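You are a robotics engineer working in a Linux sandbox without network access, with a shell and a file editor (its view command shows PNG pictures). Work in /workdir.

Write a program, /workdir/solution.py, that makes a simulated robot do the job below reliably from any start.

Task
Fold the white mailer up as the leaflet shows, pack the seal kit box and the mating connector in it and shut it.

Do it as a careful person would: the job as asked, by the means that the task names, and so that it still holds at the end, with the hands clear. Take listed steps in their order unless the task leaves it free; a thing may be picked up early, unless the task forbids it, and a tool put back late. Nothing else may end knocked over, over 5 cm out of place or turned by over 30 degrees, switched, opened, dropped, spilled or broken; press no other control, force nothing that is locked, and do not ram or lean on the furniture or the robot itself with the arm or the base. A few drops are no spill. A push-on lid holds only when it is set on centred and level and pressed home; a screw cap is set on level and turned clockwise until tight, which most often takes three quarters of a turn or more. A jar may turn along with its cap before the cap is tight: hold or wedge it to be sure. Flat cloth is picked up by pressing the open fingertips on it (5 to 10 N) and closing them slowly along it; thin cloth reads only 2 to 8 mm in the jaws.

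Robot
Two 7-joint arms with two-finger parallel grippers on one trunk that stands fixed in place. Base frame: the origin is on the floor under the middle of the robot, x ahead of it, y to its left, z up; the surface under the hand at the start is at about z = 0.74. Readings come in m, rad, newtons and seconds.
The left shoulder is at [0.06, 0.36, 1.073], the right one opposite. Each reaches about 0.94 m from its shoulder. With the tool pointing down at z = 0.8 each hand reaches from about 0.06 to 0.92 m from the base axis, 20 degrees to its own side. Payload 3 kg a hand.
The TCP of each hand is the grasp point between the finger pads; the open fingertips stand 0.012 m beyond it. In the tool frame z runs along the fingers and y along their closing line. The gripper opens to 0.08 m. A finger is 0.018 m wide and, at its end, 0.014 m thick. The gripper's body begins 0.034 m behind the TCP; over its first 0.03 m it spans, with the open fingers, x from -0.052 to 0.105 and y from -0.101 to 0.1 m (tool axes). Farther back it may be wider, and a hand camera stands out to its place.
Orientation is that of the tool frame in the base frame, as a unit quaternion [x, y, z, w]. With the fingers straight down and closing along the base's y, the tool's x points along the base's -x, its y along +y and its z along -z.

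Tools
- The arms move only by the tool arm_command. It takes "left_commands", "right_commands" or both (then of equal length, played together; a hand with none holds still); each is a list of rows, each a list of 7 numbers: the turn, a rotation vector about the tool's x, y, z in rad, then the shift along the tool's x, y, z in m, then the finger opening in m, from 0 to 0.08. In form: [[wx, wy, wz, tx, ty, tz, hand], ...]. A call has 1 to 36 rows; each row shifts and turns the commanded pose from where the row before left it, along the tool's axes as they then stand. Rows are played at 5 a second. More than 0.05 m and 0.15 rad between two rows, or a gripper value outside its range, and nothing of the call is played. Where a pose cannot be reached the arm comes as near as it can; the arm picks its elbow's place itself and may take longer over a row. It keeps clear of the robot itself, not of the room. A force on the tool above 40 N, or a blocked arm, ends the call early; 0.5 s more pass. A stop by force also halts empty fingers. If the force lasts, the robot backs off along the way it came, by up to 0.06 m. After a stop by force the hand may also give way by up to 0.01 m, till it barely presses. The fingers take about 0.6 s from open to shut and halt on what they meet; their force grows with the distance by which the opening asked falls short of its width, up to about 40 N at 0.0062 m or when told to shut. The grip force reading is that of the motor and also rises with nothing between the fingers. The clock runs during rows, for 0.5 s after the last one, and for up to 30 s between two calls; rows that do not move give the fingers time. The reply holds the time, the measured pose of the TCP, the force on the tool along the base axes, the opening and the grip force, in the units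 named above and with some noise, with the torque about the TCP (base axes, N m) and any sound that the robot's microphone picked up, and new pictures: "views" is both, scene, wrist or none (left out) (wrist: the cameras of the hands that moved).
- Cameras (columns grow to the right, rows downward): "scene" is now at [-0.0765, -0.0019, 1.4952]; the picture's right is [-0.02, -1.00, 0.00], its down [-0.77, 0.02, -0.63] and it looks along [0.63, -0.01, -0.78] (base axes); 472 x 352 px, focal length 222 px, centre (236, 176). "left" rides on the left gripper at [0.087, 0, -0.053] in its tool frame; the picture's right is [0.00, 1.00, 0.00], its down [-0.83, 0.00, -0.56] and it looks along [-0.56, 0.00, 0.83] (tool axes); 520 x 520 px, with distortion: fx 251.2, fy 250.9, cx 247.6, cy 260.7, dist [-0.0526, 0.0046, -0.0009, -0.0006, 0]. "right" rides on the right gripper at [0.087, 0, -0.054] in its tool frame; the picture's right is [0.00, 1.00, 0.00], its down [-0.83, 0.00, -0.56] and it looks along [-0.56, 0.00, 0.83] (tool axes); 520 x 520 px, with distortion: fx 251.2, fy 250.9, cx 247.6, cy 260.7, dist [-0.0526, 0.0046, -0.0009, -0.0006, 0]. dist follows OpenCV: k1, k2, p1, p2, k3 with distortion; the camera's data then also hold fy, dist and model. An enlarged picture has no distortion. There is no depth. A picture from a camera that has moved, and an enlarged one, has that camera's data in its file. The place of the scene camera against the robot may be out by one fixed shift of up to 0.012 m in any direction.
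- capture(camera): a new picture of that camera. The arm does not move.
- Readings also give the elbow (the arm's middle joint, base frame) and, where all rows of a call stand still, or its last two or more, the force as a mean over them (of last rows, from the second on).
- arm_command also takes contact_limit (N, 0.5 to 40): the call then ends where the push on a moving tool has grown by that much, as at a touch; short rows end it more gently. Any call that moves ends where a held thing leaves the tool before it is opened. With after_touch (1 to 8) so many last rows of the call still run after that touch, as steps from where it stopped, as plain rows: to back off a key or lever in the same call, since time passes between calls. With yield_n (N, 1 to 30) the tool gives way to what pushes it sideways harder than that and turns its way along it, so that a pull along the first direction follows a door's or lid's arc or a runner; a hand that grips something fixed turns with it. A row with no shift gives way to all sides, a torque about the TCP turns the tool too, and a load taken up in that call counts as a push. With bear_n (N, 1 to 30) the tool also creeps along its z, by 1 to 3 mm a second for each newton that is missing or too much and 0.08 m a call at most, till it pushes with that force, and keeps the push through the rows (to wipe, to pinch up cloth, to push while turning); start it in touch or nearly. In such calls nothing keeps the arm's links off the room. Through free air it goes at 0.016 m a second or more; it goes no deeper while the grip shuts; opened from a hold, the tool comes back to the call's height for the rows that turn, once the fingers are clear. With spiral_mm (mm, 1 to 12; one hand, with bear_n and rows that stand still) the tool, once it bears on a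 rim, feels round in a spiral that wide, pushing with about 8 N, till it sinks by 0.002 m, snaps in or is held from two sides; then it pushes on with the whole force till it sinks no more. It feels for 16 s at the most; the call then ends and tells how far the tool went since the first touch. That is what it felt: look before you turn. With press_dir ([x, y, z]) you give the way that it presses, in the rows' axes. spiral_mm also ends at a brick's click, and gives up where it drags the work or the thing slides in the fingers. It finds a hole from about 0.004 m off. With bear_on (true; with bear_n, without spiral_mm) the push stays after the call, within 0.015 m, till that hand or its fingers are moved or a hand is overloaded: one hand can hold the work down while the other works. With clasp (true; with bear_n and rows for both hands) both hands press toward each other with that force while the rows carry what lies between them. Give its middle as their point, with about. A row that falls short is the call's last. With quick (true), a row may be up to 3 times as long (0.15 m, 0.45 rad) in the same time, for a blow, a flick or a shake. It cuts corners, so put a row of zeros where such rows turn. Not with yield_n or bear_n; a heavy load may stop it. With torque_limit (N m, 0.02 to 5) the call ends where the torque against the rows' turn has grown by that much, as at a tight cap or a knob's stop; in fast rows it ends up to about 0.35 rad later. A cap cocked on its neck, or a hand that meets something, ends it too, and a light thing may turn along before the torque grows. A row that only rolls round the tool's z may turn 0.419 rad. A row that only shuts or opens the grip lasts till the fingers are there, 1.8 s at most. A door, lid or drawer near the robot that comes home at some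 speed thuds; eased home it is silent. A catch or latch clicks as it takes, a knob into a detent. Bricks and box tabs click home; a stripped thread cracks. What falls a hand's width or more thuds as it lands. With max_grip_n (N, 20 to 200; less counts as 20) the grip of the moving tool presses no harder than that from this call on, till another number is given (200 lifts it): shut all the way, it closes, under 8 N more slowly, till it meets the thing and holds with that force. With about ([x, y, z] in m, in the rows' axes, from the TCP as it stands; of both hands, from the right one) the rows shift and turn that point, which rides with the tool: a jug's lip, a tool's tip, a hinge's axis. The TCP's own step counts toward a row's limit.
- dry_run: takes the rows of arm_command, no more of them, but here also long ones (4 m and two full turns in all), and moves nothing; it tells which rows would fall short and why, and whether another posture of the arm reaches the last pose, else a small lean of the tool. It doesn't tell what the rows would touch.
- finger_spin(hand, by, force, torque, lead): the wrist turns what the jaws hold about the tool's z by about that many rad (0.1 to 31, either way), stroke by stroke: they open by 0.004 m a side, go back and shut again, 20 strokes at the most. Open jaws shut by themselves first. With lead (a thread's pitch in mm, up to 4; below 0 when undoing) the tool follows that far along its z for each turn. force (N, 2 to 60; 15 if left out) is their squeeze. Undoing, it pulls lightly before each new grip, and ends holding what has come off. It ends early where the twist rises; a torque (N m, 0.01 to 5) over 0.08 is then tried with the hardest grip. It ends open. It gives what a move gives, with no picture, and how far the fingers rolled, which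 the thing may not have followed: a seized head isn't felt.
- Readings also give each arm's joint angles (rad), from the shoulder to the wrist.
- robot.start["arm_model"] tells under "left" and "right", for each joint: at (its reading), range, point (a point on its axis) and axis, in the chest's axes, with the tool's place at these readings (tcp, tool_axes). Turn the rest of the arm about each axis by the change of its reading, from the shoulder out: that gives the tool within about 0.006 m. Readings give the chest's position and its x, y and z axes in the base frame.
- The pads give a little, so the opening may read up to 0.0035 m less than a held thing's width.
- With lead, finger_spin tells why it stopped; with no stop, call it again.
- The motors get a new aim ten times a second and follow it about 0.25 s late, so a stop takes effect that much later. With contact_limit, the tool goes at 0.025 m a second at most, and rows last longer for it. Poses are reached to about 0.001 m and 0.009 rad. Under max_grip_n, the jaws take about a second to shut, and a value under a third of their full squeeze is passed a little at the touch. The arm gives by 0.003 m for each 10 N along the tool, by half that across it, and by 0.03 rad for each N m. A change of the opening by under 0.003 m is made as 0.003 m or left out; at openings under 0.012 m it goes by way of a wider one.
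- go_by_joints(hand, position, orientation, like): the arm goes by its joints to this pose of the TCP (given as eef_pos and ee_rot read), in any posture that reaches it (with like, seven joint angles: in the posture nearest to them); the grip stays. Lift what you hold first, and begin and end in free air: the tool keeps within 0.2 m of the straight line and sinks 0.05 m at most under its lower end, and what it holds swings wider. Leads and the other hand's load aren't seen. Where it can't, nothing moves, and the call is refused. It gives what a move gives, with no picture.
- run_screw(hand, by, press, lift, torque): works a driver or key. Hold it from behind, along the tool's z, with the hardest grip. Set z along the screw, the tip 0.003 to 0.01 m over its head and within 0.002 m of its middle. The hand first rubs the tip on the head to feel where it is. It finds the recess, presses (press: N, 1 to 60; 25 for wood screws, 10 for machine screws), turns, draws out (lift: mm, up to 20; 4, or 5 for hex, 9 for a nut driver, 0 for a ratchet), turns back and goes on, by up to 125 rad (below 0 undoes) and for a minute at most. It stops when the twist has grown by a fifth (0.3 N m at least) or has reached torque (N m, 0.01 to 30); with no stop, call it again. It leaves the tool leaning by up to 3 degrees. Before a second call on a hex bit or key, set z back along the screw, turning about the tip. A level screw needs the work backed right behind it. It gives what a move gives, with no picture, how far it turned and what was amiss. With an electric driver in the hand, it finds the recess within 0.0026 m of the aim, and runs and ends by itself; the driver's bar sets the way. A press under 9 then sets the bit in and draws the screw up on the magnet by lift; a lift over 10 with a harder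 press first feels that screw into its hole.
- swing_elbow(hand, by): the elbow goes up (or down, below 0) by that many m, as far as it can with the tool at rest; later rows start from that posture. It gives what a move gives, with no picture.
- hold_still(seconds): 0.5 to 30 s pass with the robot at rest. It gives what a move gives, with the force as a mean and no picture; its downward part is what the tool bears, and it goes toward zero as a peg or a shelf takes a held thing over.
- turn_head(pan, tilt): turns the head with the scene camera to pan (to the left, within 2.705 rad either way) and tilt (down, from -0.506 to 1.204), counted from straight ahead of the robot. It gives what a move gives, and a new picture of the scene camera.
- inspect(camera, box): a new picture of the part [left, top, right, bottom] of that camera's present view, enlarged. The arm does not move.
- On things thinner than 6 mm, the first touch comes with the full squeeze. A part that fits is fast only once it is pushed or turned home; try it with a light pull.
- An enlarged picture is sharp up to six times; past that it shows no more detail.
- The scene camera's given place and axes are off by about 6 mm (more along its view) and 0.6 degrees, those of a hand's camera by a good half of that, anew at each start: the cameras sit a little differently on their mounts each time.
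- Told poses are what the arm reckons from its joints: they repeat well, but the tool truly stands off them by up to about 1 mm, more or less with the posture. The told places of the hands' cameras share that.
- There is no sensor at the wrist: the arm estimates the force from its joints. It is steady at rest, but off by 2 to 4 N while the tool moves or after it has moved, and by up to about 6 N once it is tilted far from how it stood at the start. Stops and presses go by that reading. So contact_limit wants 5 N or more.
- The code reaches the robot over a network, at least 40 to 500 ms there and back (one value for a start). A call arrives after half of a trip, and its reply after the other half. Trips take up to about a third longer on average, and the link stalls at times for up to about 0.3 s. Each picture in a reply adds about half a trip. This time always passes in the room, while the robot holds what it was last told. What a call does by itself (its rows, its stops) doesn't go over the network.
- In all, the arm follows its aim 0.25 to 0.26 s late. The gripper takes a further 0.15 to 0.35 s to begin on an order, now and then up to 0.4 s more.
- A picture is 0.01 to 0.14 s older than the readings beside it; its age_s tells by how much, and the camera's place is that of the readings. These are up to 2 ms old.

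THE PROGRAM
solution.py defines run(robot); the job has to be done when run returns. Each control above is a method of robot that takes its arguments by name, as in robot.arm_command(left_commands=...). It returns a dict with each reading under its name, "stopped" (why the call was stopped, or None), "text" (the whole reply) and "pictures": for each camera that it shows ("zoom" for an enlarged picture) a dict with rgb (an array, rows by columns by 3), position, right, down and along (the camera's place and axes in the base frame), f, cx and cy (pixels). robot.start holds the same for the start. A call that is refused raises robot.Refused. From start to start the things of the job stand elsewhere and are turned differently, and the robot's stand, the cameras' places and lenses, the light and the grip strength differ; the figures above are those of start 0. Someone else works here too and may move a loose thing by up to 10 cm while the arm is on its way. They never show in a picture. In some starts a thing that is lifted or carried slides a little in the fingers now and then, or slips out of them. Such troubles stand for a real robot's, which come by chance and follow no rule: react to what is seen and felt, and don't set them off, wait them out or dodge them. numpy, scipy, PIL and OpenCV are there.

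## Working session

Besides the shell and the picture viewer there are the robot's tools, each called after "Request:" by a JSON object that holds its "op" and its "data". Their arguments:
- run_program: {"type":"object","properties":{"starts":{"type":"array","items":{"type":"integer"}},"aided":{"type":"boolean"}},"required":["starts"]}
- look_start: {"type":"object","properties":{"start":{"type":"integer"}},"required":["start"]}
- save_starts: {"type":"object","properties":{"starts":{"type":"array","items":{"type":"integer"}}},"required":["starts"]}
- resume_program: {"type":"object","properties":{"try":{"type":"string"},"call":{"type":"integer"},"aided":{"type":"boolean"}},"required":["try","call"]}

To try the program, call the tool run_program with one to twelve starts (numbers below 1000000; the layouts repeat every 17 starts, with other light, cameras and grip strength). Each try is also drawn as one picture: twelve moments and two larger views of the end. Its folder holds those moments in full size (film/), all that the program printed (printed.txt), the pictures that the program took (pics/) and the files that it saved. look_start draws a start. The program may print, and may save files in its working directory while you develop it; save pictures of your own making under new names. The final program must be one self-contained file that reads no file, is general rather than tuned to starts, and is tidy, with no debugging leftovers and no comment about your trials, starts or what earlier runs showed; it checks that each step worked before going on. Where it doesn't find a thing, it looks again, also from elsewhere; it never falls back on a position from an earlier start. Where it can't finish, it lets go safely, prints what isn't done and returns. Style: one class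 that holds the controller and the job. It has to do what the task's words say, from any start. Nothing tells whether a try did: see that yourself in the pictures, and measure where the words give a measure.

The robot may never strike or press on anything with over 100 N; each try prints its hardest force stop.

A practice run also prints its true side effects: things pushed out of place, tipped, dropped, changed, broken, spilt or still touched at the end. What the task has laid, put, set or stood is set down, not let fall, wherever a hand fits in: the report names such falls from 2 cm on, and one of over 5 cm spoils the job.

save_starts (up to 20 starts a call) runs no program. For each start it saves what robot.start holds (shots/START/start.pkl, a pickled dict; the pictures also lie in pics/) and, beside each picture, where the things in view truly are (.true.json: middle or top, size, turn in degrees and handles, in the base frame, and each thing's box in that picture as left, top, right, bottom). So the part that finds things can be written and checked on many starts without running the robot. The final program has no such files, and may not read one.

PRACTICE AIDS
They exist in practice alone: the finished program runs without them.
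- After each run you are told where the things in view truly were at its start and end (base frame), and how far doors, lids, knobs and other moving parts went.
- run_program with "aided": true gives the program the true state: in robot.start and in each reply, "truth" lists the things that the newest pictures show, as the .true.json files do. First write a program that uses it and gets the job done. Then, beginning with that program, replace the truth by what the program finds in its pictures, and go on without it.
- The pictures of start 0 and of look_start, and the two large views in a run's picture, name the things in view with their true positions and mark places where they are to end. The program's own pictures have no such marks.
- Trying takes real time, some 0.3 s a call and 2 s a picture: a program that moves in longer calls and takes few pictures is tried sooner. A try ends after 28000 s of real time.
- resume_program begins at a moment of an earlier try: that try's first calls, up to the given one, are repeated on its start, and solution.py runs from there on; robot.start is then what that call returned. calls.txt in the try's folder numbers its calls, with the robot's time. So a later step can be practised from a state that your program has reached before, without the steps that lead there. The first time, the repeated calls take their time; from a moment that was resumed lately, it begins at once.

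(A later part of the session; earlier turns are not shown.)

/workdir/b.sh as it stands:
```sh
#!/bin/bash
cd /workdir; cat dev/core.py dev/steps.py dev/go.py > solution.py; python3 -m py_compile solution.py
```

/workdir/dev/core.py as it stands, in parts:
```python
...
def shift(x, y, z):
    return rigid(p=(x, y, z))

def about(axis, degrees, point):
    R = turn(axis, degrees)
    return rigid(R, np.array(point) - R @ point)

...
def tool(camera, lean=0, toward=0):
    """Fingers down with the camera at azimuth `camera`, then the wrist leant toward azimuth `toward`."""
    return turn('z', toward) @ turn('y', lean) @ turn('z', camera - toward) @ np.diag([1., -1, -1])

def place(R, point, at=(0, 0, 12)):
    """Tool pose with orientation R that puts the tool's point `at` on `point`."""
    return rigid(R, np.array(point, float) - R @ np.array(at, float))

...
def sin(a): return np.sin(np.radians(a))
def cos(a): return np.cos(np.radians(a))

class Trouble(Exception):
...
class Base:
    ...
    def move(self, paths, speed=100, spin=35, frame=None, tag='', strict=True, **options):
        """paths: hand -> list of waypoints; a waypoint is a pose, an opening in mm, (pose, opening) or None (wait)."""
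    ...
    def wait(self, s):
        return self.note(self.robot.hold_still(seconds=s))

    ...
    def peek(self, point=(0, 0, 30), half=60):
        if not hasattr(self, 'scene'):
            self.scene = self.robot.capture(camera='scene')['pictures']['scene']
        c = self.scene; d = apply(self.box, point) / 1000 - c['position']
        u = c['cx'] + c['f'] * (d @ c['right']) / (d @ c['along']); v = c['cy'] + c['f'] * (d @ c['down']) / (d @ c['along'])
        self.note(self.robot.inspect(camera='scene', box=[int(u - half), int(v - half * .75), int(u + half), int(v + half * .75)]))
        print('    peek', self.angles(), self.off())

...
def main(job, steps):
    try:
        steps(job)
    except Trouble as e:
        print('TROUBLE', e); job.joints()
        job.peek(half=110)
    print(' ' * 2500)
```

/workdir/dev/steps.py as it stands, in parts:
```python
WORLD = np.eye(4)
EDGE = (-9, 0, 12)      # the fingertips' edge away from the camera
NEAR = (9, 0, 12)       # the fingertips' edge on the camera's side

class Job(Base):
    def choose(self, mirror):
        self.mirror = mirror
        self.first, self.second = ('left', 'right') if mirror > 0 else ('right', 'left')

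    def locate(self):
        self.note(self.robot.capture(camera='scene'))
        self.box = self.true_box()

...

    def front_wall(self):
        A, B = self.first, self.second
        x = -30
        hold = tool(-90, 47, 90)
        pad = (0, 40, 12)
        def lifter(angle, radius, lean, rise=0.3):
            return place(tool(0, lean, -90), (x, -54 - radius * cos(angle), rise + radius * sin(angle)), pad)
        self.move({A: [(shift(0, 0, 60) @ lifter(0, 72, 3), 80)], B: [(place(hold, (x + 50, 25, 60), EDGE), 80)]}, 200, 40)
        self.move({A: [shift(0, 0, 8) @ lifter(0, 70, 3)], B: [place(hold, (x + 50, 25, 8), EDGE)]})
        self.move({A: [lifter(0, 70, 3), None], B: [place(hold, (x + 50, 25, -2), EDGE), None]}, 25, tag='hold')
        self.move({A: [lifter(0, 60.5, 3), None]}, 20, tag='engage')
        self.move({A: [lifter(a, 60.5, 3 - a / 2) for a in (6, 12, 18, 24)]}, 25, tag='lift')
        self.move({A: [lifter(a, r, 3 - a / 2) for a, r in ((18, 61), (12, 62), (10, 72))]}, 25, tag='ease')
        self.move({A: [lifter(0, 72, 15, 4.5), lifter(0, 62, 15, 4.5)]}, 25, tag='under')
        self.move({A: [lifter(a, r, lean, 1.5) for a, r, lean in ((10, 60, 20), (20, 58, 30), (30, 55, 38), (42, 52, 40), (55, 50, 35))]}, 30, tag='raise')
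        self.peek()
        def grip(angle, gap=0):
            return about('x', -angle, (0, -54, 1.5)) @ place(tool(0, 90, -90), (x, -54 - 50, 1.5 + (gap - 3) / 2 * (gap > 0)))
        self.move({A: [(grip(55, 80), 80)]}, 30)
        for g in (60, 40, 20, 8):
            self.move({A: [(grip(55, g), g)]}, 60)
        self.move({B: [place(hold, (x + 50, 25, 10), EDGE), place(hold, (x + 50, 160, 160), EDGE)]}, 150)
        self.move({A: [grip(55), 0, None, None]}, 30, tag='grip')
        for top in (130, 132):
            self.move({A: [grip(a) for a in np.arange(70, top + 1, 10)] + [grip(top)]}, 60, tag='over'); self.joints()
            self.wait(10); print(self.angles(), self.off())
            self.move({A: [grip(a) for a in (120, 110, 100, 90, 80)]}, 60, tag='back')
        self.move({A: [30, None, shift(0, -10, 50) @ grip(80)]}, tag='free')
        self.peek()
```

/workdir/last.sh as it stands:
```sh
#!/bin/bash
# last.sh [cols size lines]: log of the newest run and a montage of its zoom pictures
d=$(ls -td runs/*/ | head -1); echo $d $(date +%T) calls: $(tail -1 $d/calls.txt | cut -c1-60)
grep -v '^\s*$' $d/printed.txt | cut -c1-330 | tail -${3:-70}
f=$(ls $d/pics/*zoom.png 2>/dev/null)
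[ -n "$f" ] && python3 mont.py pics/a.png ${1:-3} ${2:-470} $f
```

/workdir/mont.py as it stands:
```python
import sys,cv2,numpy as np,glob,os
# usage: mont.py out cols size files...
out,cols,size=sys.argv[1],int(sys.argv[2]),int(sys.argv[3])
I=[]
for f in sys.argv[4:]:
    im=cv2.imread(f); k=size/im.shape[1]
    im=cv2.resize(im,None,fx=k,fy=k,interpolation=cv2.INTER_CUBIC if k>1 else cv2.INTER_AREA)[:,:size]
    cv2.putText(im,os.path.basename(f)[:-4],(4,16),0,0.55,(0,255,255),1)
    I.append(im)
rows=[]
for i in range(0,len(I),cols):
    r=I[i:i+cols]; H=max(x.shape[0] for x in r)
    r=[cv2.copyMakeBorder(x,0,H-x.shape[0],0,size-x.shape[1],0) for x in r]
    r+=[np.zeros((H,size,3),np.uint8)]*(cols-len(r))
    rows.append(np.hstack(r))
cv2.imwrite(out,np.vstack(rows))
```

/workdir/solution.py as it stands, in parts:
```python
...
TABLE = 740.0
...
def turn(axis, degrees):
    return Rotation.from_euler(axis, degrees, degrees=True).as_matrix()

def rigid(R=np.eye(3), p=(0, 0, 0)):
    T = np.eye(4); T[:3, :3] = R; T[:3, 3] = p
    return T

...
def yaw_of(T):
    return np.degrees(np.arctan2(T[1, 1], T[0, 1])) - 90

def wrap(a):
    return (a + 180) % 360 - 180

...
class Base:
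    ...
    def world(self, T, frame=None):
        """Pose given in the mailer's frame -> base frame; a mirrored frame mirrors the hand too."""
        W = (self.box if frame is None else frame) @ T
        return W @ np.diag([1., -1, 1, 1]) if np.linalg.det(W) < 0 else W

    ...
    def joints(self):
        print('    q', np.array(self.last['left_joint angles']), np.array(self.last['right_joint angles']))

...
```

```bash
cd /workdir && ls runs/002_start0/pics runs/003_start15/pics | head -50; cat runs/022_start12/printed.txt | grep -v '^\s*$' | cut -c1-250
```

```text
runs/002_start0/pics:
000_left.json
000_left.png
000_right.json
000_right.png
000_scene.json
000_scene.png
001_zoom.json
001_zoom.png
002_zoom.json
002_zoom.png
003_zoom.json
003_zoom.png
004_zoom.json
004_zoom.png
005_zoom.json
005_zoom.png
006_zoom.json
006_zoom.png

runs/003_start15/pics:
000_left.json
000_left.png
000_right.json
000_right.png
000_scene.json
000_scene.png
002_left.json
002_left.png
002_right.json
002_right.png
002_scene.json
002_scene.png
003_right.json
003_right.png
004_zoom.json
004_zoom.png
005_zoom.json
005_zoom.png
006_zoom.json
006_zoom.png
007_zoom.json
007_zoom.png
010_left.json
010_left.png
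010_right.json
010_right.png
010_scene.json
010_scene.png
011_zoom.json
[24] hold l: e=[-0.4  0.2  0.8] F=[0 1 2] g=79.8 r: e=[-1.3 -0.6  6.9] F=[-1  0 18] g=79.8 |  off(0,-0,-0)
[26] engage l: e=[-0.9 -3.   0.4] F=[-3 -8  2] g=80.0 |  off(-0,-0,-0)
[27] lift5 l: e=[-0.7 -3.2 -0.1] F=[-4 -7  1] g=80.0 r: e=[-1.3 -0.6  6.8] F=[-1  0 21] g=79.8 | fw=3.6 off(0,0,-0)
[28] lift10 l: e=[-0.7 -2.9 -0.3] F=[-2 -6  0] g=80.0 r: e=[-1.3 -0.6  6.8] F=[-1  0 21] g=79.8 | fw=7.9 off(0,1,-0)
[29] lift15 l: e=[-0.3 -2.1 -0.8] F=[-3 -4 -1] g=80.0 r: e=[-1.6 -0.5  6.8] F=[-1 -1 20] g=79.8 | fw=11.4 off(1,2,-0)
[30] lift20 l: e=[0.4 0.1 0.6] F=[ 0  1 -1] g=79.8 r: e=[-1.6 -0.5  6.8] F=[-1 -1 20] g=79.8 |  off(1,3,-1)
    peek  off(1,3,-1)
[34] free l: e=[ 0.1 -0.7  1.1] F=[-1  1  1] g=79.8 |  off(1,3,-1)
```

```bash
cd /workdir && python3 mont.py pics/a.png 3 470 runs/002_start0/pics/00[1-6]_zoom.png
```

```text
(no output)
```

View /workdir/pics/a.png

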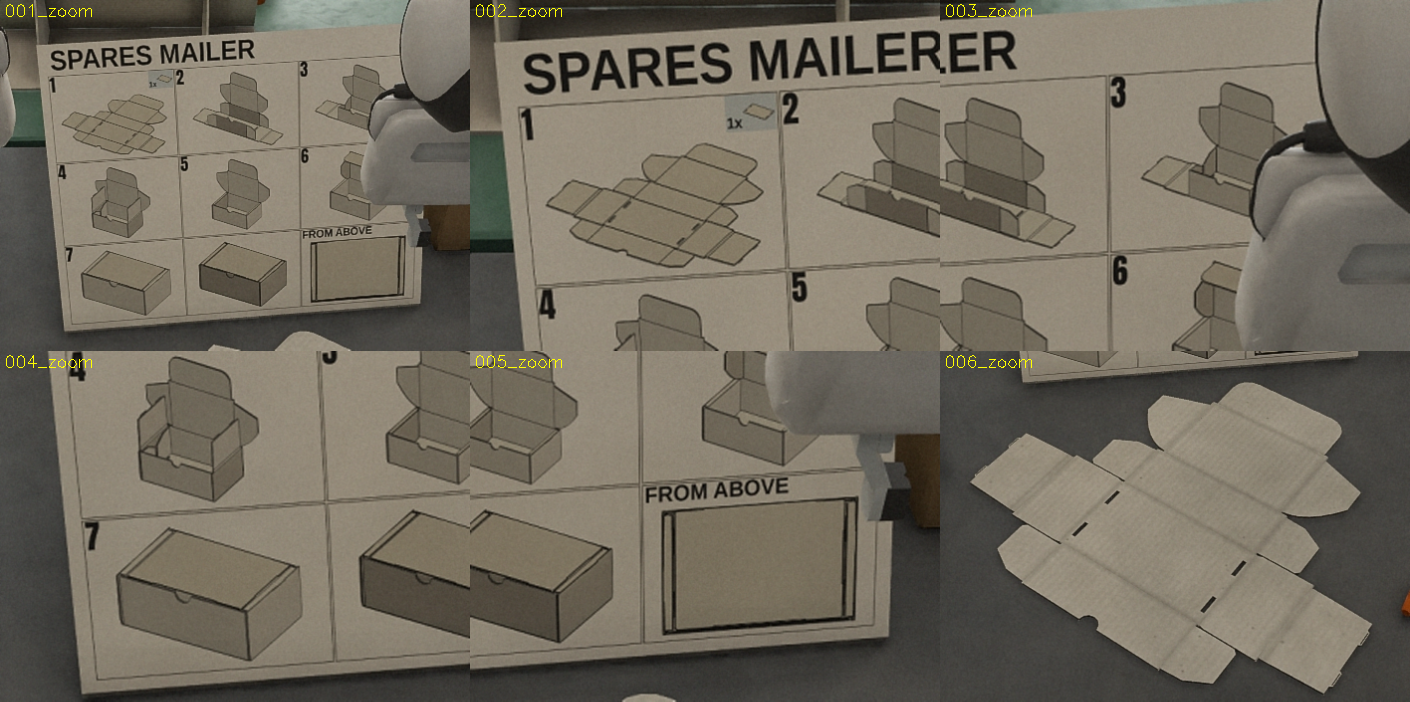

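```bash
cd /workdir && cat > dev/go.py <<'EOF'
def steps(j):
    j.choose(1); j.locate()
    A, B = j.first, j.second
    x = -30
    hold = tool(-90, 30, 90); pad = (0, 40, 12)
    def lifter(angle, radius, lean, rise=0.7):
        return place(tool(0, lean, -90), (x, 54 - radius * cos(angle), rise + radius * sin(angle)), pad)
    j.move({A: [(shift(0, 0, 60) @ lifter(0, 182, 3), 80)], B: [(place(hold, (x, 105, 60), EDGE), 80)]}, 200, 40)
    j.move({A: [shift(0, 0, 8) @ lifter(0, 180, 3)], B: [place(hold, (x, 105, 8), EDGE)]})
    j.move({A: [lifter(0, 180, 3), None], B: [place(hold, (x, 105, -2), EDGE), None]}, 25, tag='hold')
    j.move({A: [lifter(0, 168, 3), None]}, 20, tag='engage')
    for a, r, lean in ((2, 168, 3), (4, 167.5, 6), (7, 167, 15), (10, 166, 28), (13, 164, 40), (16, 160, 50), (19, 156, 54)):
        j.move({A: [lifter(a, r, lean)], B: [None]}, 20, 20, tag=f'lift{a}')
    j.peek((0, -60, 40), 50)
    def grip(base, wall, lift=0):
        return shift(0, 0, lift) @ about('x', -base, (0, 54, 1.5)) @ about('x', -wall, (0, -54, 1.5)) @ place(tool(0, 90, -90), (x, -54 - 48, 1.5))
    j.move({A: [grip(32, 4), None]}, 30, tag='pre')
    j.move({A: [0, None, None, None]}, tag='grip')
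    j.peek((0, -60, 40), 50)
    j.move({B: [place(hold, (x, 105, 15), EDGE), place(hold, (x, 260, 200), EDGE)]}, 150)
    j.move({A: [grip(24, 20), grip(12, 40), grip(0, 58, 1.5), grip(0, 70, 1.5)]}, 50, tag='down')
    j.peek((0, -20, 40), 60)
    rest = 58
    for top, secs in ((110, 0), (110, 30), (110, 90), (130, 0), (130, 30), (130, 90)):
        j.move({A: [grip(0, a, 1.5) for a in np.linspace(rest, top, 7)]}, 60, tag=f'over {top} {secs}')
        for _ in range(secs // 30): j.wait(30)
        rest += 5
        j.move({A: [grip(0, a, 1.5) for a in np.linspace(top, rest, 7)] + [50, None, None, None]}, 60, tag='set')
        j.move({A: [0, None, None, None]})
    j.move({A: [50, None, None, shift(0, -10, 60) @ grip(0, rest)]}, tag='free')
    j.peek((0, -20, 40), 60)
def run(robot): main(Job(robot), steps)
EOF
./b.sh
```

```text
(no output)
```

Request:
{"op": "resume_program", "data": {"try": "018_start12", "call": 6, "aided": true}}

```text
start 12: the program ran to its end; ended at 349 s after 48 calls; force stops 0; side effects: none; picture: runs/023_start12/film.png
truly, at the start (base frame, m): white mailer middle [0.43, -0.058, 0.741], turned -157.0 degrees; seal kit box middle [0.468, 0.414, 0.749], turned -141.0 degrees; white mailer inside top [0.432, -0.062, 0.743], turned -157.0 degrees; mating connector middle [0.389, -0.343, 0.75], turned 89.0 degrees; white mailer left lid wing middle [0.591, -0.176, 0.741], turned to 0.0 degrees (shut 90.0, open 0.0); white mailer tuck flap middle [0.53, -0.29, 0.741], turned to -0.0 degrees (shut 90.0, open 0.0); white mailer lid middle [0.498, -0.216, 0.741], turned to -0.0 degrees (shut 90.0, open 0.0); white mailer left front ear middle [0.497, 0.063, 0.741], turned to -0.0 degrees (shut 90.0, open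 0.0); white mailer left back ear middle [0.564, -0.094, 0.741], turned to 0.0 degrees (shut 90.0, open 0.0); white mailer left inner wall middle [0.607, 0.018, 0.741], turned to 0.0 degrees (shut 90.0, open 0.0); white mailer back wall middle [0.465, -0.138, 0.741], turned to -0.0 degrees (shut 90.0, open 0.0); white mailer left wall top middle [0.575, 0.004, 0.741], turned to 0.0 degrees (shut 90.0, open 0.0); white mailer right lid wing middle [0.406, -0.256, 0.741], turned to 0.0 degrees (shut 90.0, open 0.0); white mailer left outer wall middle [0.542, -0.011, 0.741], turned to -0.0 degrees (shut 90.0, open 0.0); white mailer front wall middle [0.396, 0.021, 0.741], turned to 0.0 degrees (shut 90.0, open 0.0); white mailer right back ear middle [0.364, -0.18, 0.741], turned to 0.0 degrees (shut 90.0, open 0.0)
truly, at the end (base frame, m): white mailer middle [0.45, 0.082, 0.742], turned -178.0 degrees; seal kit box middle [0.468, 0.414, 0.749], turned -141.0 degrees; white mailer inside top [0.45, 0.078, 0.743], turned -178.0 degrees; mating connector middle [0.389, -0.343, 0.75], turned 89.0 degrees; white mailer front wall middle [0.447, 0.168, 0.742], turned to -0.0 degrees (shut 90.0, open 0.0); white mailer left front ear middle [0.555, 0.171, 0.742], turned to 0.0 degrees (shut 90.0, open 0.0); white mailer left outer wall middle [0.571, 0.087, 0.742], turned to 0.0 degrees (shut 90.0, open 0.0); white mailer right front ear middle [0.338, 0.162, 0.742], turned to 0.0 degrees (shut 90.0, open 0.0); white mailer left wall top middle [0.607, 0.088, 0.742], turned to 0.0 degrees (shut 90.0, open 0.0); white mailer back wall middle [0.454, -0.005, 0.742], turned to 0.0 degrees (shut 90.0, open 0.0); white mailer right outer wall middle [0.329, 0.077, 0.742],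 turned to 0.0 degrees (shut 90.0, open 0.0); white mailer left back ear middle [0.563, 0.001, 0.742], turned to 0.0 degrees (shut 90.0, open 0.0); white mailer left inner wall middle [0.642, 0.09, 0.742], turned to 0.0 degrees (shut 90.0, open 0.0); white mailer tuck flap middle [0.461, -0.17, 0.742], turned to 0.0 degrees (shut 90.0, open 0.0); white mailer right wall top middle [0.294, 0.075, 0.742], turned to -0.0 degrees (shut 90.0, open 0.0); white mailer lid middle [0.457, -0.089, 0.742], turned to 0.1 degrees (shut 90.0, open 0.0)
truly, parts that move: white mailer left lid wing turns from 90 (shut) to 0 (open) degrees: 0 at the start, 0 to 0 on the way, 0 at the end; white mailer tuck flap turns from 90 (shut) to 0 (open) degrees: -0 at the start, -0 to -0 on the way, 0 at the end; white mailer lid turns from 90 (shut) to 0 (open) degrees: -0 at the start, -0 to 0.2 on the way, 0.1 at the end; white mailer left front ear turns from 90 (shut) to 0 (open) degrees: -0 at the start, -0 to -0 on the way, 0 at the end; white mailer left back ear turns from 90 (shut) to 0 (open) degrees: 0 at the start, 0 to 0 on the way, 0 at the end; white mailer left inner wall turns from 90 (shut) to 0 (open) degrees: 0 at the start, 0 to 0 on the way, 0 at the end; white mailer back wall turns from 90 (shut) to 0 (open) degrees: -0 at the start, -0 to 7.3 on the way, 0 at the end; white mailer left wall top turns from 90 (shut) to 0 (open) degrees: 0 at the start, 0 to 0 on the way, 0 at the end
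```

```bash
cd /workdir && ./last.sh 2 600
```

```text
runs/023_start12/ 16:06:15 calls: 54 349.0 s inspect
[24] hold l: e=[-0.1  0.9  0.6] F=[0 1 3] g=79.8 r: e=[-0.1  0.4  5. ] F=[ 3  0 12] g=80.0 |  off(-0,0,0)
[25] engage l: e=[-0.6 -3.1  0.5] F=[-1 -8  2] g=80.0 |  off(-0,1,0)
[26] lift2 l: e=[-0.6 -3.  -0.6] F=[-1 -5  0] g=80.0 r: e=[-0.7  2.2  4.7] F=[ 1  4 13] g=79.9 | bw=1.5 off(-0,1,-0) z=2 tilt=1
[28] lift4 l: e=[-0.9 -2.8 -0.1] F=[ 0 -5  1] g=80.0 r: e=[-0.7  2.3  4.7] F=[ 2  5 13] g=79.9 | bw=3.3 fw=0.9 off(-0,2,-0) z=4 tilt=3
[29] lift7 l: e=[-0.7 -3.1  0. ] F=[-1 -8  0] g=80.0 r: e=[-0.6  2.8  4.9] F=[ 1  5 12] g=79.9 | bw=5.4 fw=2.6 off(-0,2,-0) z=6 tilt=6
[31] lift10 l: e=[-1.3 -3.7  0.4] F=[-1 -9  1] g=80.0 r: e=[-0.7  3.2  4.9] F=[ 0  5 12] g=79.9 | bw=7.3 fw=5.2 off(-1,3,-0) z=8 tilt=7
[32] lift13 l: e=[-0.5  1.  -0.1] F=[0 0 0] g=79.8 r: e=[-1.1  2.1  4.8] F=[ 0  3 12] g=79.9 |  off(-1,1,-0)
[34] lift16 l: e=[-0.1  0.5 -0.2] F=[-1  0 -1] g=79.8 r: e=[-1.1  2.1  4.8] F=[ 1  4 13] g=79.9 |  off(-1,1,-0)
[35] lift19 l: e=[-0.5  0.7 -0.2] F=[ 1  3 -1] g=79.8 r: e=[-1.1  1.9  4.8] F=[ 0  3 13] g=79.9 |  off(-1,1,0)
    peek  off(-1,1,0)
[37] pre l: e=[-0.1  0.7  0.5] F=[0 2 0] g=79.8 |  off(-1,1,0)
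[39] grip l: e=[-0.2  0.7  0.2] F=[ 0  2 -1] g=0.0 |  off(-1,1,0)
    peek  off(-1,1,0)
[44] down l: e=[-1.   0.3  0.5] F=[-2  0  1] g=0.0 |  off(-1,1,-0)
    peek  off(-1,1,-0)
[48] over 110 0 l: e=[-0.4  0.   0.1] F=[0 1 2] g=0.0 |  off(-1,1,-0)
[53] set l: e=[-0.6  0.2  0. ] F=[-1  1  0] g=50.3 |  off(-1,1,-0)
[58] over 110 30 l: e=[-0.4 -0.5 -0.1] F=[-1  1  1] g=0.0 |  off(-1,1,-0)
[92] set l: e=[-0.4  0.6 -0.2] F=[0 2 0] g=50.4 |  off(-1,1,-0)
[96] over 110 90 l: e=[-0.4  0.5  0.4] F=[-1 -1  1] g=0.0 |  off(-1,1,-0)
[192] set l: e=[-0.4  0.3  0.9] F=[0 1 1] g=49.9 |  off(-1,1,-0)
[198] over 130 0 l: e=[0.4 1.1 1. ] F=[0 0 2] g=0.0 |  off(-1,1,-0)
[202] set l: e=[-0.8  1.2  1.4] F=[-1  2  1] g=50.5 |  off(-1,1,-0)
[208] over 130 30 l: e=[0.1 1.3 1.4] F=[0 0 2] g=0.0 |  off(-1,1,-0)
[243] set l: e=[-0.3  1.1  1.2] F=[1 2 0] g=50.3 |  off(-1,1,-0)
[249] over 130 90 l: e=[-0.3  0.6  1.1] F=[-1  1  2] g=0.0 |  off(-1,1,-0)
[344] set l: e=[-0.5  1.4  1.2] F=[-1  2  1] g=49.6 |  off(-1,1,-0)
[349] free l: e=[-0.4  1.2  1.2] F=[-1  1  0] g=50.5 |  off(-1,1,-0)
    peek  off(-1,1,-0)
```

```bash
cd /workdir && cat > dev/go.py <<'EOF'
def steps(j):
    j.choose(1); j.locate()
    A, B = j.first, j.second
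    x = -30
    hold = tool(-90, 47, 90); pad = (0, 40, 12)
    def lifter(angle, radius, lean, rise=0.5):
        return place(tool(0, lean, -90), (x, 54 - radius * cos(angle), rise + radius * sin(angle)), pad)
    j.move({A: [(shift(0, 0, 60) @ lifter(0, 182, 3), 80)], B: [(place(hold, (x, 108, 60), EDGE), 80)]}, 200, 40)
    j.move({A: [shift(0, 0, 8) @ lifter(0, 180, 3)], B: [place(hold, (x, 108, 8), EDGE)]})
    j.move({A: [lifter(0, 180, 3), None], B: [place(hold, (x, 108, -2.5), EDGE), None]}, 25, tag='hold')
    j.move({A: [lifter(0, 168, 3), None]}, 20, tag='engage')
    j.move({A: [lifter(a, 168 - a / 15, 3 - a / 2) for a in range(3, 37, 3)]}, 50, tag='lift')
    j.move({A: [lifter(a, r, 3 - a / 2) for a, r in ((30, 167), (24, 168), (18, 170), (14, 174), (12, 186))]}, 50, tag='ease')
    if j.T['back wall']['now'] < 6: raise Trouble('no lift')
    j.move({A: [lifter(4.5, 186, 44), lifter(4.7, 163, 44)]}, 50, tag='under')
    j.move({A: [lifter(a, r, lean) for a, r, lean in ((10, 160, 48), (19, 156, 54))]}, 40, tag='raise')
    def grip(base, wall, lift=0):
        return shift(0, 0, lift) @ about('x', -base, (0, 54, 1.5)) @ about('x', -wall, (0, -54, 1.5)) @ place(tool(0, 90, -90), (x, -54 - 48, 1.5))
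    j.move({A: [grip(32, 4), None]}, 30, tag='pre')
    j.move({A: [0, None, None, None]}, tag='grip')
    j.peek((0, -60, 40), 50)
    j.move({B: [place(hold, (x, 108, 15), EDGE), place(hold, (x, 260, 200), EDGE)]}, 150)
    j.move({A: [grip(24, 20), grip(12, 40), grip(0, 58, 1.5), grip(0, 70, 1.5)]}, 50, tag='down')
    j.peek((0, -20, 40), 60)
    if j.T['front wall']['now'] < 30: raise Trouble('no grip')
    rest = 58
    for top, secs in ((110, 0), (110, 30), (110, 90), (130, 0), (130, 30), (130, 90)):
        j.move({A: [grip(0, a, 1.5) for a in np.linspace(rest, top, 7)]}, 60, tag=f'over {top} {secs}')
        for _ in range(secs // 30): j.wait(30)
        rest += 5
        j.move({A: [grip(0, a, 1.5) for a in np.linspace(top, rest, 7)] + [50, None, None, None]}, 60, tag='set')
        j.move({A: [0, None, None, None]})
    j.move({A: [50, None, None, shift(0, -10, 60) @ grip(0, rest)]}, tag='free')
    j.peek((0, -20, 40), 60)
def run(robot): main(Job(robot), steps)
EOF
./b.sh
```

```text
(no output)
```

Request:
{"op": "resume_program", "data": {"try": "018_start12", "call": 6, "aided": true}}

```text
start 12: the program ran to its end; ended at 351 s after 44 calls; force stops 0; side effects: none; picture: runs/024_start12/film.png
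truly, at the start (base frame, m): white mailer middle [0.43, -0.058, 0.741], turned -157.0 degrees; seal kit box middle [0.468, 0.414, 0.749], turned -141.0 degrees; white mailer inside top [0.432, -0.062, 0.743], turned -157.0 degrees; mating connector middle [0.389, -0.343, 0.75], turned 89.0 degrees; white mailer left lid wing middle [0.591, -0.176, 0.741], turned to 0.0 degrees (shut 90.0, open 0.0); white mailer tuck flap middle [0.53, -0.29, 0.741], turned to -0.0 degrees (shut 90.0, open 0.0); white mailer lid middle [0.498, -0.216, 0.741], turned to -0.0 degrees (shut 90.0, open 0.0); white mailer left front ear middle [0.497, 0.063, 0.741], turned to -0.0 degrees (shut 90.0, open 0.0); white mailer left back ear middle [0.564, -0.094, 0.741], turned to 0.0 degrees (shut 90.0, open 0.0); white mailer left inner wall middle [0.607, 0.018, 0.741], turned to 0.0 degrees (shut 90.0, open 0.0); white mailer back wall middle [0.465, -0.138, 0.741], turned to -0.0 degrees (shut 90.0, open 0.0); white mailer left wall top middle [0.575, 0.004, 0.741], turned to 0.0 degrees (shut 90.0, open 0.0); white mailer right lid wing middle [0.406, -0.256, 0.741], turned to 0.0 degrees (shut 90.0, open 0.0); white mailer left outer wall middle [0.542, -0.011, 0.741], turned to -0.0 degrees (shut 90.0, open 0.0); white mailer front wall middle [0.396, 0.021, 0.741], turned to 0.0 degrees (shut 90.0, open 0.0); white mailer right back ear middle [0.364, -0.18, 0.741], turned to 0.0 degrees (shut 90.0, open 0.0)
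truly, at the end (base frame, m): white mailer middle [0.447, 0.083, 0.752], turned -178.0 degrees; seal kit box middle [0.468, 0.414, 0.749], turned -141.0 degrees; white mailer inside top [0.447, 0.079, 0.752], turned -178.0 degrees; mating connector middle [0.389, -0.343, 0.75], turned 89.0 degrees; white mailer front wall middle [0.444, 0.141, 0.793], turned to 71.5 degrees (shut 90.0, open 0.0); white mailer left front ear middle [0.553, 0.145, 0.792], turned to 0.0 degrees (shut 90.0, open 0.0); white mailer left outer wall middle [0.568, 0.088, 0.752], turned to 0.5 degrees (shut 90.0, open 0.0); white mailer right front ear middle [0.336, 0.136, 0.792], turned to 0.0 degrees (shut 90.0, open 0.0); white mailer left wall top middle [0.604, 0.09, 0.752], turned to -0.0 degrees (shut 90.0, open 0.0); white mailer back wall middle [0.451, -0.002, 0.742], turned to 10.5 degrees (shut 90.0, open 0.0); white mailer right outer wall middle [0.326, 0.078, 0.752], turned to 0.1 degrees (shut 90.0, open 0.0); white mailer left inner wall middle [0.639, 0.091, 0.752], turned to -0.0 degrees (shut 90.0, open 0.0); white mailer left back ear middle [0.559, 0.004, 0.742], turned to 0.1 degrees (shut 90.0, open 0.0); white mailer tuck flap middle [0.458, -0.168, 0.742], turned to 0.4 degrees (shut 90.0, open 0.0); white mailer right wall top middle [0.29, 0.076, 0.752], turned to -0.0 degrees (shut 90.0, open 0.0); white mailer lid middle [0.454, -0.087, 0.742], turned to -0.2 degrees (shut 90.0, open 0.0)
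truly, parts that move: white mailer left lid wing turns from 90 (shut) to 0 (open) degrees: 0 at the start, 0 to 0.1 on the way, 0.1 at the end; white mailer tuck flap turns from 90 (shut) to 0 (open) degrees: -0 at the start, -0 to 0.5 on the way, 0.4 at the end; white mailer lid turns from 90 (shut) to 0 (open) degrees: -0 at the start, -0.2 to 4.3 on the way, -0.2 at the end; white mailer left front ear turns from 90 (shut) to 0 (open) degrees: -0 at the start, -0 to -0 on the way, 0 at the end; white mailer left back ear turns from 90 (shut) to 0 (open) degrees: 0 at the start, 0 to 0.1 on the way, 0.1 at the end; white mailer left inner wall turns from 90 (shut) to 0 (open) degrees: 0 at the start, 0 to 0 on the way, -0 at the end; white mailer back wall turns from 90 (shut) to 0 (open) degrees: -0 at the start, -0 to 30.5 on the way, 10.5 at the end; white mailer left wall top turns from 90 (shut) to 0 (open) degrees: 0 at the start, 0 to 0 on the way, -0 at the end
```

```bash
cd /workdir && ./last.sh 2 600
```

```text
runs/024_start12/ 16:16:08 calls: 50 351.1 s inspect
[24] hold l: e=[0.1 0.7 0.8] F=[-2  2  4] g=79.6 r: e=[-1.4 -0.1  5.3] F=[ 0 -1 15] g=79.8 |  off(0,0,0)
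[26] engage l: e=[-0.3 -2.6  0.2] F=[ 0 -9  4] g=80.0 |  off(0,2,-0)
[29] lift l: e=[-0.5 -3.8  1. ] F=[-2 -8  5] g=80.0 | bw=30.2 fw=10.1 lid=0.4 off(0,11,-0) z=28 tilt=31
[32] ease l: e=[-0.1 -0.2  0.3] F=[0 1 2] g=79.8 | bw=7.0 fw=0.8 lid=0.4 off(-0,4,-0) z=6 tilt=7
[34] under l: e=[0.1 0.9 0.2] F=[0 0 0] g=79.8 | bw=7.0 fw=0.8 lid=0.4 off(-0,4,-0) z=6 tilt=7
[36] raise l: e=[0.4 0.3 0.4] F=[ 0  0 -1] g=79.9 | bw=19.1 fw=2.0 lid=0.4 off(-0,7,-0) z=18 tilt=19
[38] pre l: e=[0.  0.3 0.5] F=[-1  1  0] g=79.9 | bw=18.7 fw=2.0 lid=0.4 off(-0,7,-0) z=18 tilt=19
[40] grip l: e=[0.2 0.3 0.6] F=[-1  1  0] g=2.5 | bw=30.5 fw=4.9 lid=0.5 off(0,11,-0) z=28 tilt=31
    peek bw=30.5 fw=4.9 lid=0.5 off(0,11,-0) z=28 tilt=31
[45] down l: e=[-0.6  0.6  1.2] F=[0 2 2] g=2.6 | bw=10.8 fw=67.3 low=0.4 tf=0.5 off(-1,4,-0)
    peek bw=10.7 fw=67.4 low=0.4 tf=0.5 off(-1,4,-0)
[49] over 110 0 l: e=[-0.3  0.4  2.4] F=[-1  0  6] g=2.6 | bw=10.7 fw=109.2 tf=0.5 off(-1,-0,0)
[54] set l: e=[-0.1 -0.1  0.1] F=[-1  1  0] g=50.2 | bw=10.3 fw=55.0 tf=0.5 off(0,3,-1) z=10 tilt=10
[59] over 110 30 l: e=[ 0.3 -0.3  0.2] F=[0 1 3] g=2.4 | bw=10.5 fw=102.6 low=0.5 tf=0.5 off(0,4,-0) z=6 tilt=6
[94] set l: e=[-0.5  0.3  0.7] F=[0 2 2] g=49.7 | bw=10.2 fw=57.4 low=0.4 tf=0.5 off(-1,2,0) z=10 tilt=10
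[98] over 110 90 l: e=[-0.2  0.4  1.7] F=[0 0 3] g=2.8 | bw=10.3 fw=101.8 low=0.6 tf=0.5 off(0,4,-0) z=8 tilt=8
[193] set l: e=[-0.3  0.7  1.1] F=[0 1 2] g=49.9 | bw=10.3 fw=57.4 low=0.5 tf=0.4 off(1,-3,0) z=10 tilt=10
[199] over 130 0 l: e=[0.2 0.9 1.4] F=[0 1 4] g=2.8 | bw=10.5 fw=121.4 low=0.5 off(2,11,-0) z=8 tilt=8
[204] set l: e=[-0.5  1.1  1.6] F=[1 2 2] g=49.7 | bw=10.5 fw=63.4 low=0.4 tf=0.4 off(2,-3,0) z=10 tilt=10
[209] over 130 30 l: e=[-0.3  0.8  1.9] F=[0 0 3] g=2.8 | bw=10.6 fw=121.0 low=0.5 off(2,12,0) z=8 tilt=8
[245] set l: e=[-0.4  0.6  1.1] F=[1 1 2] g=50.4 | bw=10.5 fw=71.5 low=0.5 tf=0.4 off(2,-2,-0) z=10 tilt=10
[251] over 130 90 l: e=[-0.2  0.7  2.3] F=[0 1 4] g=2.8 | bw=10.6 fw=120.7 low=0.5 off(2,11,0) z=8 tilt=9
[346] set l: e=[-0.7  1.4  1.5] F=[1 0 2] g=50.4 | bw=10.6 fw=71.5 low=0.5 tf=0.4 off(2,-0,-0) z=10 tilt=11
[351] free l: e=[0.3 0.6 1.4] F=[-1  1  1] g=50.2 | bw=10.5 fw=71.5 low=0.5 tf=0.4 off(2,-0,-0) z=10 tilt=10
    peek bw=10.5 fw=71.5 low=0.5 tf=0.4 off(2,-0,-0) z=10 tilt=10
```

```bash
cd /workdir && python3 - <<'EOF'
s=open('dev/steps.py').read()
s=s[:s.index('    def front_wall')]
s+='''    def front_wall(self):
        A, B = self.first, self.second
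        x = -30
        hold = tool(-90, 47, 90)
        def lifter(angle, radius, lean):
            return place(tool(0, lean, -90), (x, 54 - radius * cos(angle), 0.5 + radius * sin(angle)), PAD)
        self.move({A: [(shift(0, 0, 60) @ lifter(0, 182, 3), 80)], B: [(place(hold, (x, 108, 60), EDGE), 80)]}, 200, 40)
        self.move({A: [shift(0, 0, 8) @ lifter(0, 180, 3)], B: [place(hold, (x, 108, 8), EDGE)]})
        self.move({A: [lifter(0, 180, 3), None], B: [place(hold, (x, 108, -2.5), EDGE), None]}, 25, tag='hold')
        self.move({A: [lifter(0, 168, 3), None]}, 20, tag='engage')
        self.move({A: [lifter(a, 168 - a / 15, 3 - a / 2) for a in range(3, 37, 3)]}, 50, tag='lift')
        self.move({A: [lifter(a, r, 3 - a / 2) for a, r in ((30, 167), (24, 168), (18, 170), (14, 174), (12, 186))]}, 50, tag='ease')
        self.move({A: [lifter(4.5, 186, 44), lifter(4.2, 160, 44)]}, 50, tag='under')
        self.move({A: [lifter(a, r, lean) for a, r, lean in ((10, 157, 48), (19, 153, 54))]}, 40, tag='raise')
        self.box = self.box @ shift(0, 4, 0)
        def grip(base, wall, lift=0):
            return shift(0, 0, lift) @ about('x', -base, (0, 54, 1.5)) @ about('x', -wall, (0, -54, 1.5)) @ place(tool(0, 90, -90), (x, -54 - 51, 1.5))
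        self.move({A: [grip(32, 4), 0, None, None, None]}, 30, tag='grip')
        self.move({B: [place(hold, (x, 108, 15), EDGE), place(hold, (x, 260, 200), EDGE)]}, 150)
        self.move({A: [grip(24, 20), grip(12, 40), grip(0, 58, 1)] + [grip(0, a, 1) for a in range(70, 131, 10)]}, 60, tag='over')
        for a in (133, 136):
            self.move({A: [grip(0, a, 1), None]}, 20, 10, tag='over')
        self.wait(30)
        self.move({A: [grip(0, a, 1) for a in range(130, 79, -10)]}, 60, tag='back')
        return grip(0, 80, 1)

    def carry(self, hand, held, goal):
        """Slide the mailer to the frame `goal` with the hand that grips it at `held`."""
        start, angle = self.box, wrap(yaw_of(goal) - yaw_of(self.box))
        path = []
        for t in np.linspace(0, 1, 7)[1:]:
            frame = rigid(turn('z', angle * t) @ start[:3, :3], start[:3, 3] + (goal[:3, 3] - start[:3, 3]) * t)
            path.append(self.world(held, frame))
        self.move({hand: path}, 80, 30, frame=WORLD, tag='carry')
        self.box = frame

    def back_wall(self):
        A, B = self.first, self.second
        hold = tool(180, 20, 180)
        def pusher(angle, x=58, under=0):
            s = 192
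            clear = np.interp(angle, (0, 45, 90, 140), (15, 15, 10.5, 10)) + under
            return place(tool(-90, 44, 0), (x, 54 + s * cos(angle) + clear * sin(angle), 1.5 + s * sin(angle) - clear * cos(angle)), (0, -40, 12))
        self.move({A: [(place(hold, (-150, 0, 90), NEAR), 80)], B: [(shift(0, 0, 100) @ pusher(8, 100), 80)]}, 200, 40)
        self.move({A: [place(hold, (-150, 0, 20), NEAR)]})
        self.move({A: [place(hold, (-150, 0, -3), NEAR), None]}, 25, tag='hold')
        self.move({B: [pusher(7.5, 100), pusher(7.5, 60)]}, 80, tag='under')
        self.peek((0, 100, 40), 70)
        for first, last in ((15, 60), (70, 100), (110, 130), (135, 140), (143, 146), (149, 152)):
            self.move({B: [pusher(a) for a in np.linspace(first, last, 4)], A: [None]}, 80, tag='push %d' % last)
        self.peek((0, 0, 60), 70); self.joints()
        self.wait(30)
        self.move({B: [pusher(a) for a in np.linspace(145, 70, 8)]}, 80, tag='back')
        self.move({B: [pusher(70, 160)], A: [place(hold, (-170, 0, 100), NEAR)]}, tag='free')
        self.peek((0, 0, 80), 70)
'''
s=s.replace("class Job","PAD = (0, 40, 12)       # the tip of one pad with the jaws wide open\n\nclass Job")
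open('dev/steps.py','w').write(s)
EOF
cat > dev/go.py <<'EOF'
def steps(j):
    j.choose(1); j.locate()
    held = j.front_wall()
    j.carry(j.first, held, rigid(turn('z', -90), (430, 20, TABLE)))
    j.move({j.first: [40, None, None, shift(0, -10, 70) @ held]}, tag='free')
    j.peek((0, 50, 30), 70)
    j.locate()
    j.back_wall()
def run(robot): main(Job(robot), steps)
EOF
./b.sh; python3 -c "
import sys; sys.path.insert(0,'.')
from solution import *
print(tool(-90,44,0))"
```

```text
[[ 0.   -0.72 -0.69]
 [-1.   -0.    0.  ]
 [-0.    0.69 -0.72]]
```

Request:
{"op": "resume_program", "data": {"try": "018_start12", "call": 6, "aided": true}}

```text
start 12: the program ran to its end; ended at 156 s after 37 calls; force stops 0; side effects: none; picture: runs/025_start12/film.png
truly, at the start (base frame, m): white mailer middle [0.43, -0.058, 0.741], turned -157.0 degrees; seal kit box middle [0.468, 0.414, 0.749], turned -141.0 degrees; white mailer inside top [0.432, -0.062, 0.743], turned -157.0 degrees; mating connector middle [0.389, -0.343, 0.75], turned 89.0 degrees; white mailer left lid wing middle [0.591, -0.176, 0.741], turned to 0.0 degrees (shut 90.0, open 0.0); white mailer tuck flap middle [0.53, -0.29, 0.741], turned to -0.0 degrees (shut 90.0, open 0.0); white mailer lid middle [0.498, -0.216, 0.741], turned to -0.0 degrees (shut 90.0, open 0.0); white mailer left front ear middle [0.497, 0.063, 0.741], turned to -0.0 degrees (shut 90.0, open 0.0); white mailer left back ear middle [0.564, -0.094, 0.741], turned to 0.0 degrees (shut 90.0, open 0.0); white mailer left inner wall middle [0.607, 0.018, 0.741], turned to 0.0 degrees (shut 90.0, open 0.0); white mailer back wall middle [0.465, -0.138, 0.741], turned to -0.0 degrees (shut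 90.0, open 0.0); white mailer left wall top middle [0.575, 0.004, 0.741], turned to 0.0 degrees (shut 90.0, open 0.0); white mailer right lid wing middle [0.406, -0.256, 0.741], turned to 0.0 degrees (shut 90.0, open 0.0); white mailer left outer wall middle [0.542, -0.011, 0.741], turned to -0.0 degrees (shut 90.0, open 0.0); white mailer front wall middle [0.396, 0.021, 0.741], turned to 0.0 degrees (shut 90.0, open 0.0); white mailer right back ear middle [0.364, -0.18, 0.741], turned to 0.0 degrees (shut 90.0, open 0.0)
truly, at the end (base frame, m): white mailer middle [0.432, 0.021, 0.752], turned -90.0 degrees; seal kit box middle [0.468, 0.414, 0.749], turned -141.0 degrees; white mailer inside top [0.436, 0.021, 0.753], turned -90.0 degrees; mating connector middle [0.389, -0.343, 0.75], turned 89.0 degrees; white mailer left front ear middle [0.379, 0.13, 0.794], turned to -1.2 degrees (shut 90.0, open 0.0); white mailer left wall top middle [0.432, 0.178, 0.752], turned to 1.3 degrees (shut 90.0, open 0.0); white mailer left inner wall middle [0.433, 0.213, 0.753], turned to 0.0 degrees (shut 90.0, open 0.0); white mailer left outer wall middle [0.432, 0.142, 0.752], turned to 0.0 degrees (shut 90.0, open 0.0); white mailer left back ear middle [0.516, 0.129, 0.743], turned to 1.1 degrees (shut 90.0, open 0.0); white mailer front wall middle [0.379, 0.021, 0.795], turned to 79.3 degrees (shut 90.0, open 0.0); white mailer left lid wing middle [0.602, 0.121, 0.742], turned to 0.3 degrees (shut 90.0, open 0.0); white mailer back wall middle [0.517, 0.021, 0.742], turned to 12.1 degrees (shut 90.0, open 0.0); white mailer right back ear middle [0.515, -0.088, 0.742], turned to -0.0 degrees (shut 90.0, open 0.0); white mailer right lid wing middle [0.601, -0.081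, 0.742], turned to -0.0 degrees (shut 90.0, open 0.0); white mailer right wall top middle [0.431, -0.136, 0.753], turned to -0.3 degrees (shut 90.0, open 0.0); white mailer right outer wall middle [0.431, -0.1, 0.752], turned to 0.3 degrees (shut 90.0, open 0.0)
truly, parts that move: white mailer left lid wing turns from 90 (shut) to 0 (open) degrees: 0 at the start, 0 to 0.3 on the way, 0.3 at the end; white mailer tuck flap turns from 90 (shut) to 0 (open) degrees: -0 at the start, -0 to 0.6 on the way, 0.6 at the end; white mailer lid turns from 90 (shut) to 0 (open) degrees: -0 at the start, -1.8 to 4.6 on the way, -1.8 at the end; white mailer left front ear turns from 90 (shut) to 0 (open) degrees: -0 at the start, -1.2 to -0 on the way, -1.2 at the end; white mailer left back ear turns from 90 (shut) to 0 (open) degrees: 0 at the start, 0 to 1.1 on the way, 1.1 at the end; white mailer left inner wall turns from 90 (shut) to 0 (open) degrees: 0 at the start, 0 to 0 on the way, 0 at the end; white mailer back wall turns from 90 (shut) to 0 (open) degrees: -0 at the start, -0 to 31.2 on the way, 12.1 at the end; white mailer left wall top turns from 90 (shut) to 0 (open) degrees: 0 at the start, 0 to 1.5 on the way, 1.3 at the end
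```

```bash
cd /workdir && ./last.sh 2 600
```

```text
runs/025_start12/ 16:24:22 calls: 43 156.0 s inspect
[24] hold l: e=[0.2 0.  0.9] F=[-1  0  2] g=79.8 r: e=[-1.3 -0.   5.3] F=[ 0 -2 15] g=79.8 |  off(0,0,0)
[26] engage l: e=[-0.5 -2.4  0.3] F=[-3 -8  3] g=80.0 |  off(-0,2,0)
[29] lift l: e=[-0.4 -3.1  1.4] F=[-3 -7  4] g=80.0 | bw=30.5 fw=9.7 lid=0.4 off(0,12,-0) z=28 tilt=31
[31] ease l: e=[-0.2  0.9  0.3] F=[0 1 2] g=79.8 | bw=6.9 fw=0.8 lid=0.4 off(-0,5,-0) z=6 tilt=7
[34] under l: e=[0.3 0.9 0.3] F=[-1 -1  1] g=79.8 | bw=6.9 fw=0.8 lid=0.4 off(-0,5,-0) z=6 tilt=7
[36] raise l: e=[0.3 0.3 0.5] F=[ 0  2 -1] g=79.9 | bw=19.3 fw=1.9 lid=0.4 off(-0,8,-0) z=18 tilt=20
[39] grip l: e=[0.  0.4 0.6] F=[-2  0 -1] g=2.5 | bw=31.2 fw=4.8 lid=0.5 off(0,8,-0) z=28 tilt=32
[47] over l: e=[0.  0.6 0.4] F=[0 1 6] g=2.6 | bw=10.4 fw=128.9 tf=0.6 off(-1,1,0)
[48] over l: e=[0.3 0.4 0.1] F=[-2  1  6] g=2.5 | bw=10.4 fw=132.3 tf=0.6 off(-0,0,0)
[50] over l: e=[0.  0.4 0.7] F=[1 0 6] g=2.5 | bw=2.2 fw=135.0 lfe=-0.5 rfe=-0.5 off(-1,0,-0)
[83] back l: e=[ 0.2 -0.2  0.7] F=[0 2 3] g=2.5 | bw=5.8 fw=80.0 lfe=-1.2 low=0.4 rfe=-1.2 tf=0.6 off(0,-0,-0)
[88] carry l: e=[ 0.5 -0.4  0.4] F=[-2  2  4] g=2.5 | bw=5.8 fw=79.4 lfe=-1.2 low=0.4 rfe=-1.2 off(22,57,87)
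[90] free l: e=[-0.2 -0.2  0.5] F=[3 0 0] g=39.5 | bw=6.0 fw=79.4 lfe=-1.2 rfe=-1.2 off(-1,1,-0) z=6 tilt=6
    peek bw=6.0 fw=79.4 lfe=-1.2 rfe=-1.2 off(-1,1,-0) z=6 tilt=6
[101] hold l: e=[0.3 0.1 6. ] F=[-1 -1 20] g=79.3 | bw=6.1 fw=79.4 lfe=-1.2 lid=-0.5 tf=0.6 off(0,-0,-0)
[104] under r: e=[1.2 0.4 0.3] F=[0 0 0] g=80.0 | bw=7.2 fw=79.4 lfe=-1.2 lid=-0.5 tf=0.6 off(0,0,0)
    peek bw=7.5 fw=79.4 lfe=-1.2 lid=-0.5 tf=0.6 off(0,0,0)
[107] push 60 r: e=[ 0.4 -0.5 -0.2] F=[-2  1  0] g=79.8 l: e=[0.4 0.2 6. ] F=[-1  0 20] g=79.3 | bw=8.1 fw=79.4 lbe=1.1 lfe=-1.2 lwt=1.5 lid=-1.8 tf=0.6 off(0,-1,-0)
[110] push 100 r: e=[0.7 0.5 0.3] F=[-1  2  0] g=79.8 l: e=[0.4 0.2 6. ] F=[ 0  1 19] g=79.3 | bw=11.5 fw=79.4 lbe=1.1 lfe=-1.2 lwt=1.5 lid=-1.8 rfe=-1.1 off(0,-0,-0)
[113] push 130 r: e=[ 0.3 -0.5  0.5] F=[-1  2 -1] g=79.8 l: e=[0.4 0.2 6. ] F=[ 0  0 19] g=79.3 | bw=11.5 fw=79.4 lbe=1.1 lfe=-1.2 lwt=1.5 lid=-1.8 rfe=-1.1 off(0,-0,-0)
[115] push 140 r: e=[ 0.4 -0.6  0.9] F=[-1  2  0] g=79.8 l: e=[0.4 0.2 6. ] F=[ 0  0 19] g=79.3 | bw=11.5 fw=79.4 lbe=1.1 lfe=-1.2 lwt=1.5 lid=-1.8 rfe=-1.1 off(0,-0,-0)
[116] push 146 r: e=[ 0.8 -1.1  0.9] F=[-2  1 -1] g=79.8 l: e=[0.4 0.2 6. ] F=[ 0  0 19] g=79.3 | bw=11.5 fw=79.4 lbe=1.1 lfe=-1.2 lwt=1.5 lid=-1.8 rfe=-1.1 off(0,-0,-0)
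[118] push 152 r: e=[ 0.8 -1.   0.6] F=[-1  0 -2] g=79.8 l: e=[0.5 0.2 6. ] F=[ 0  0 19] g=79.3 | bw=11.5 fw=79.4 lbe=1.1 lfe=-1.2 lwt=1.5 lid=-1.8 rfe=-1.1 off(0,-0,-0)
    peek bw=11.5 fw=79.4 lbe=1.1 lfe=-1.2 lwt=1.5 lid=-1.8 rfe=-1.1 off(0,-0,-0)
    q [-0.88  0.91  0.9   2.51 -1.45  0.33 -0.31] [ 0.44  0.02  0.44  2.68  1.94  0.49 -0.95]
[154] back r: e=[ 0.8 -1.   0.2] F=[-2 -1 -1] g=79.8 | bw=11.5 fw=79.3 lbe=1.1 lfe=-1.2 lwt=1.5 lid=-1.8 tf=0.6 off(1,-1,-0)
[156] free r: e=[ 0.3 -0.2  0.8] F=[-2  0  0] g=79.8 l: e=[-0.2  0.3  0.4] F=[1 0 0] g=79.4 | bw=12.1 fw=79.3 lbe=1.1 lfe=-1.2 lwt=1.3 off(-0,1,-0) z=10 tilt=11
    peek bw=12.1 fw=79.3 lbe=1.1 lfe=-1.2 lwt=1.3 off(-0,1,-0) z=10 tilt=11
```

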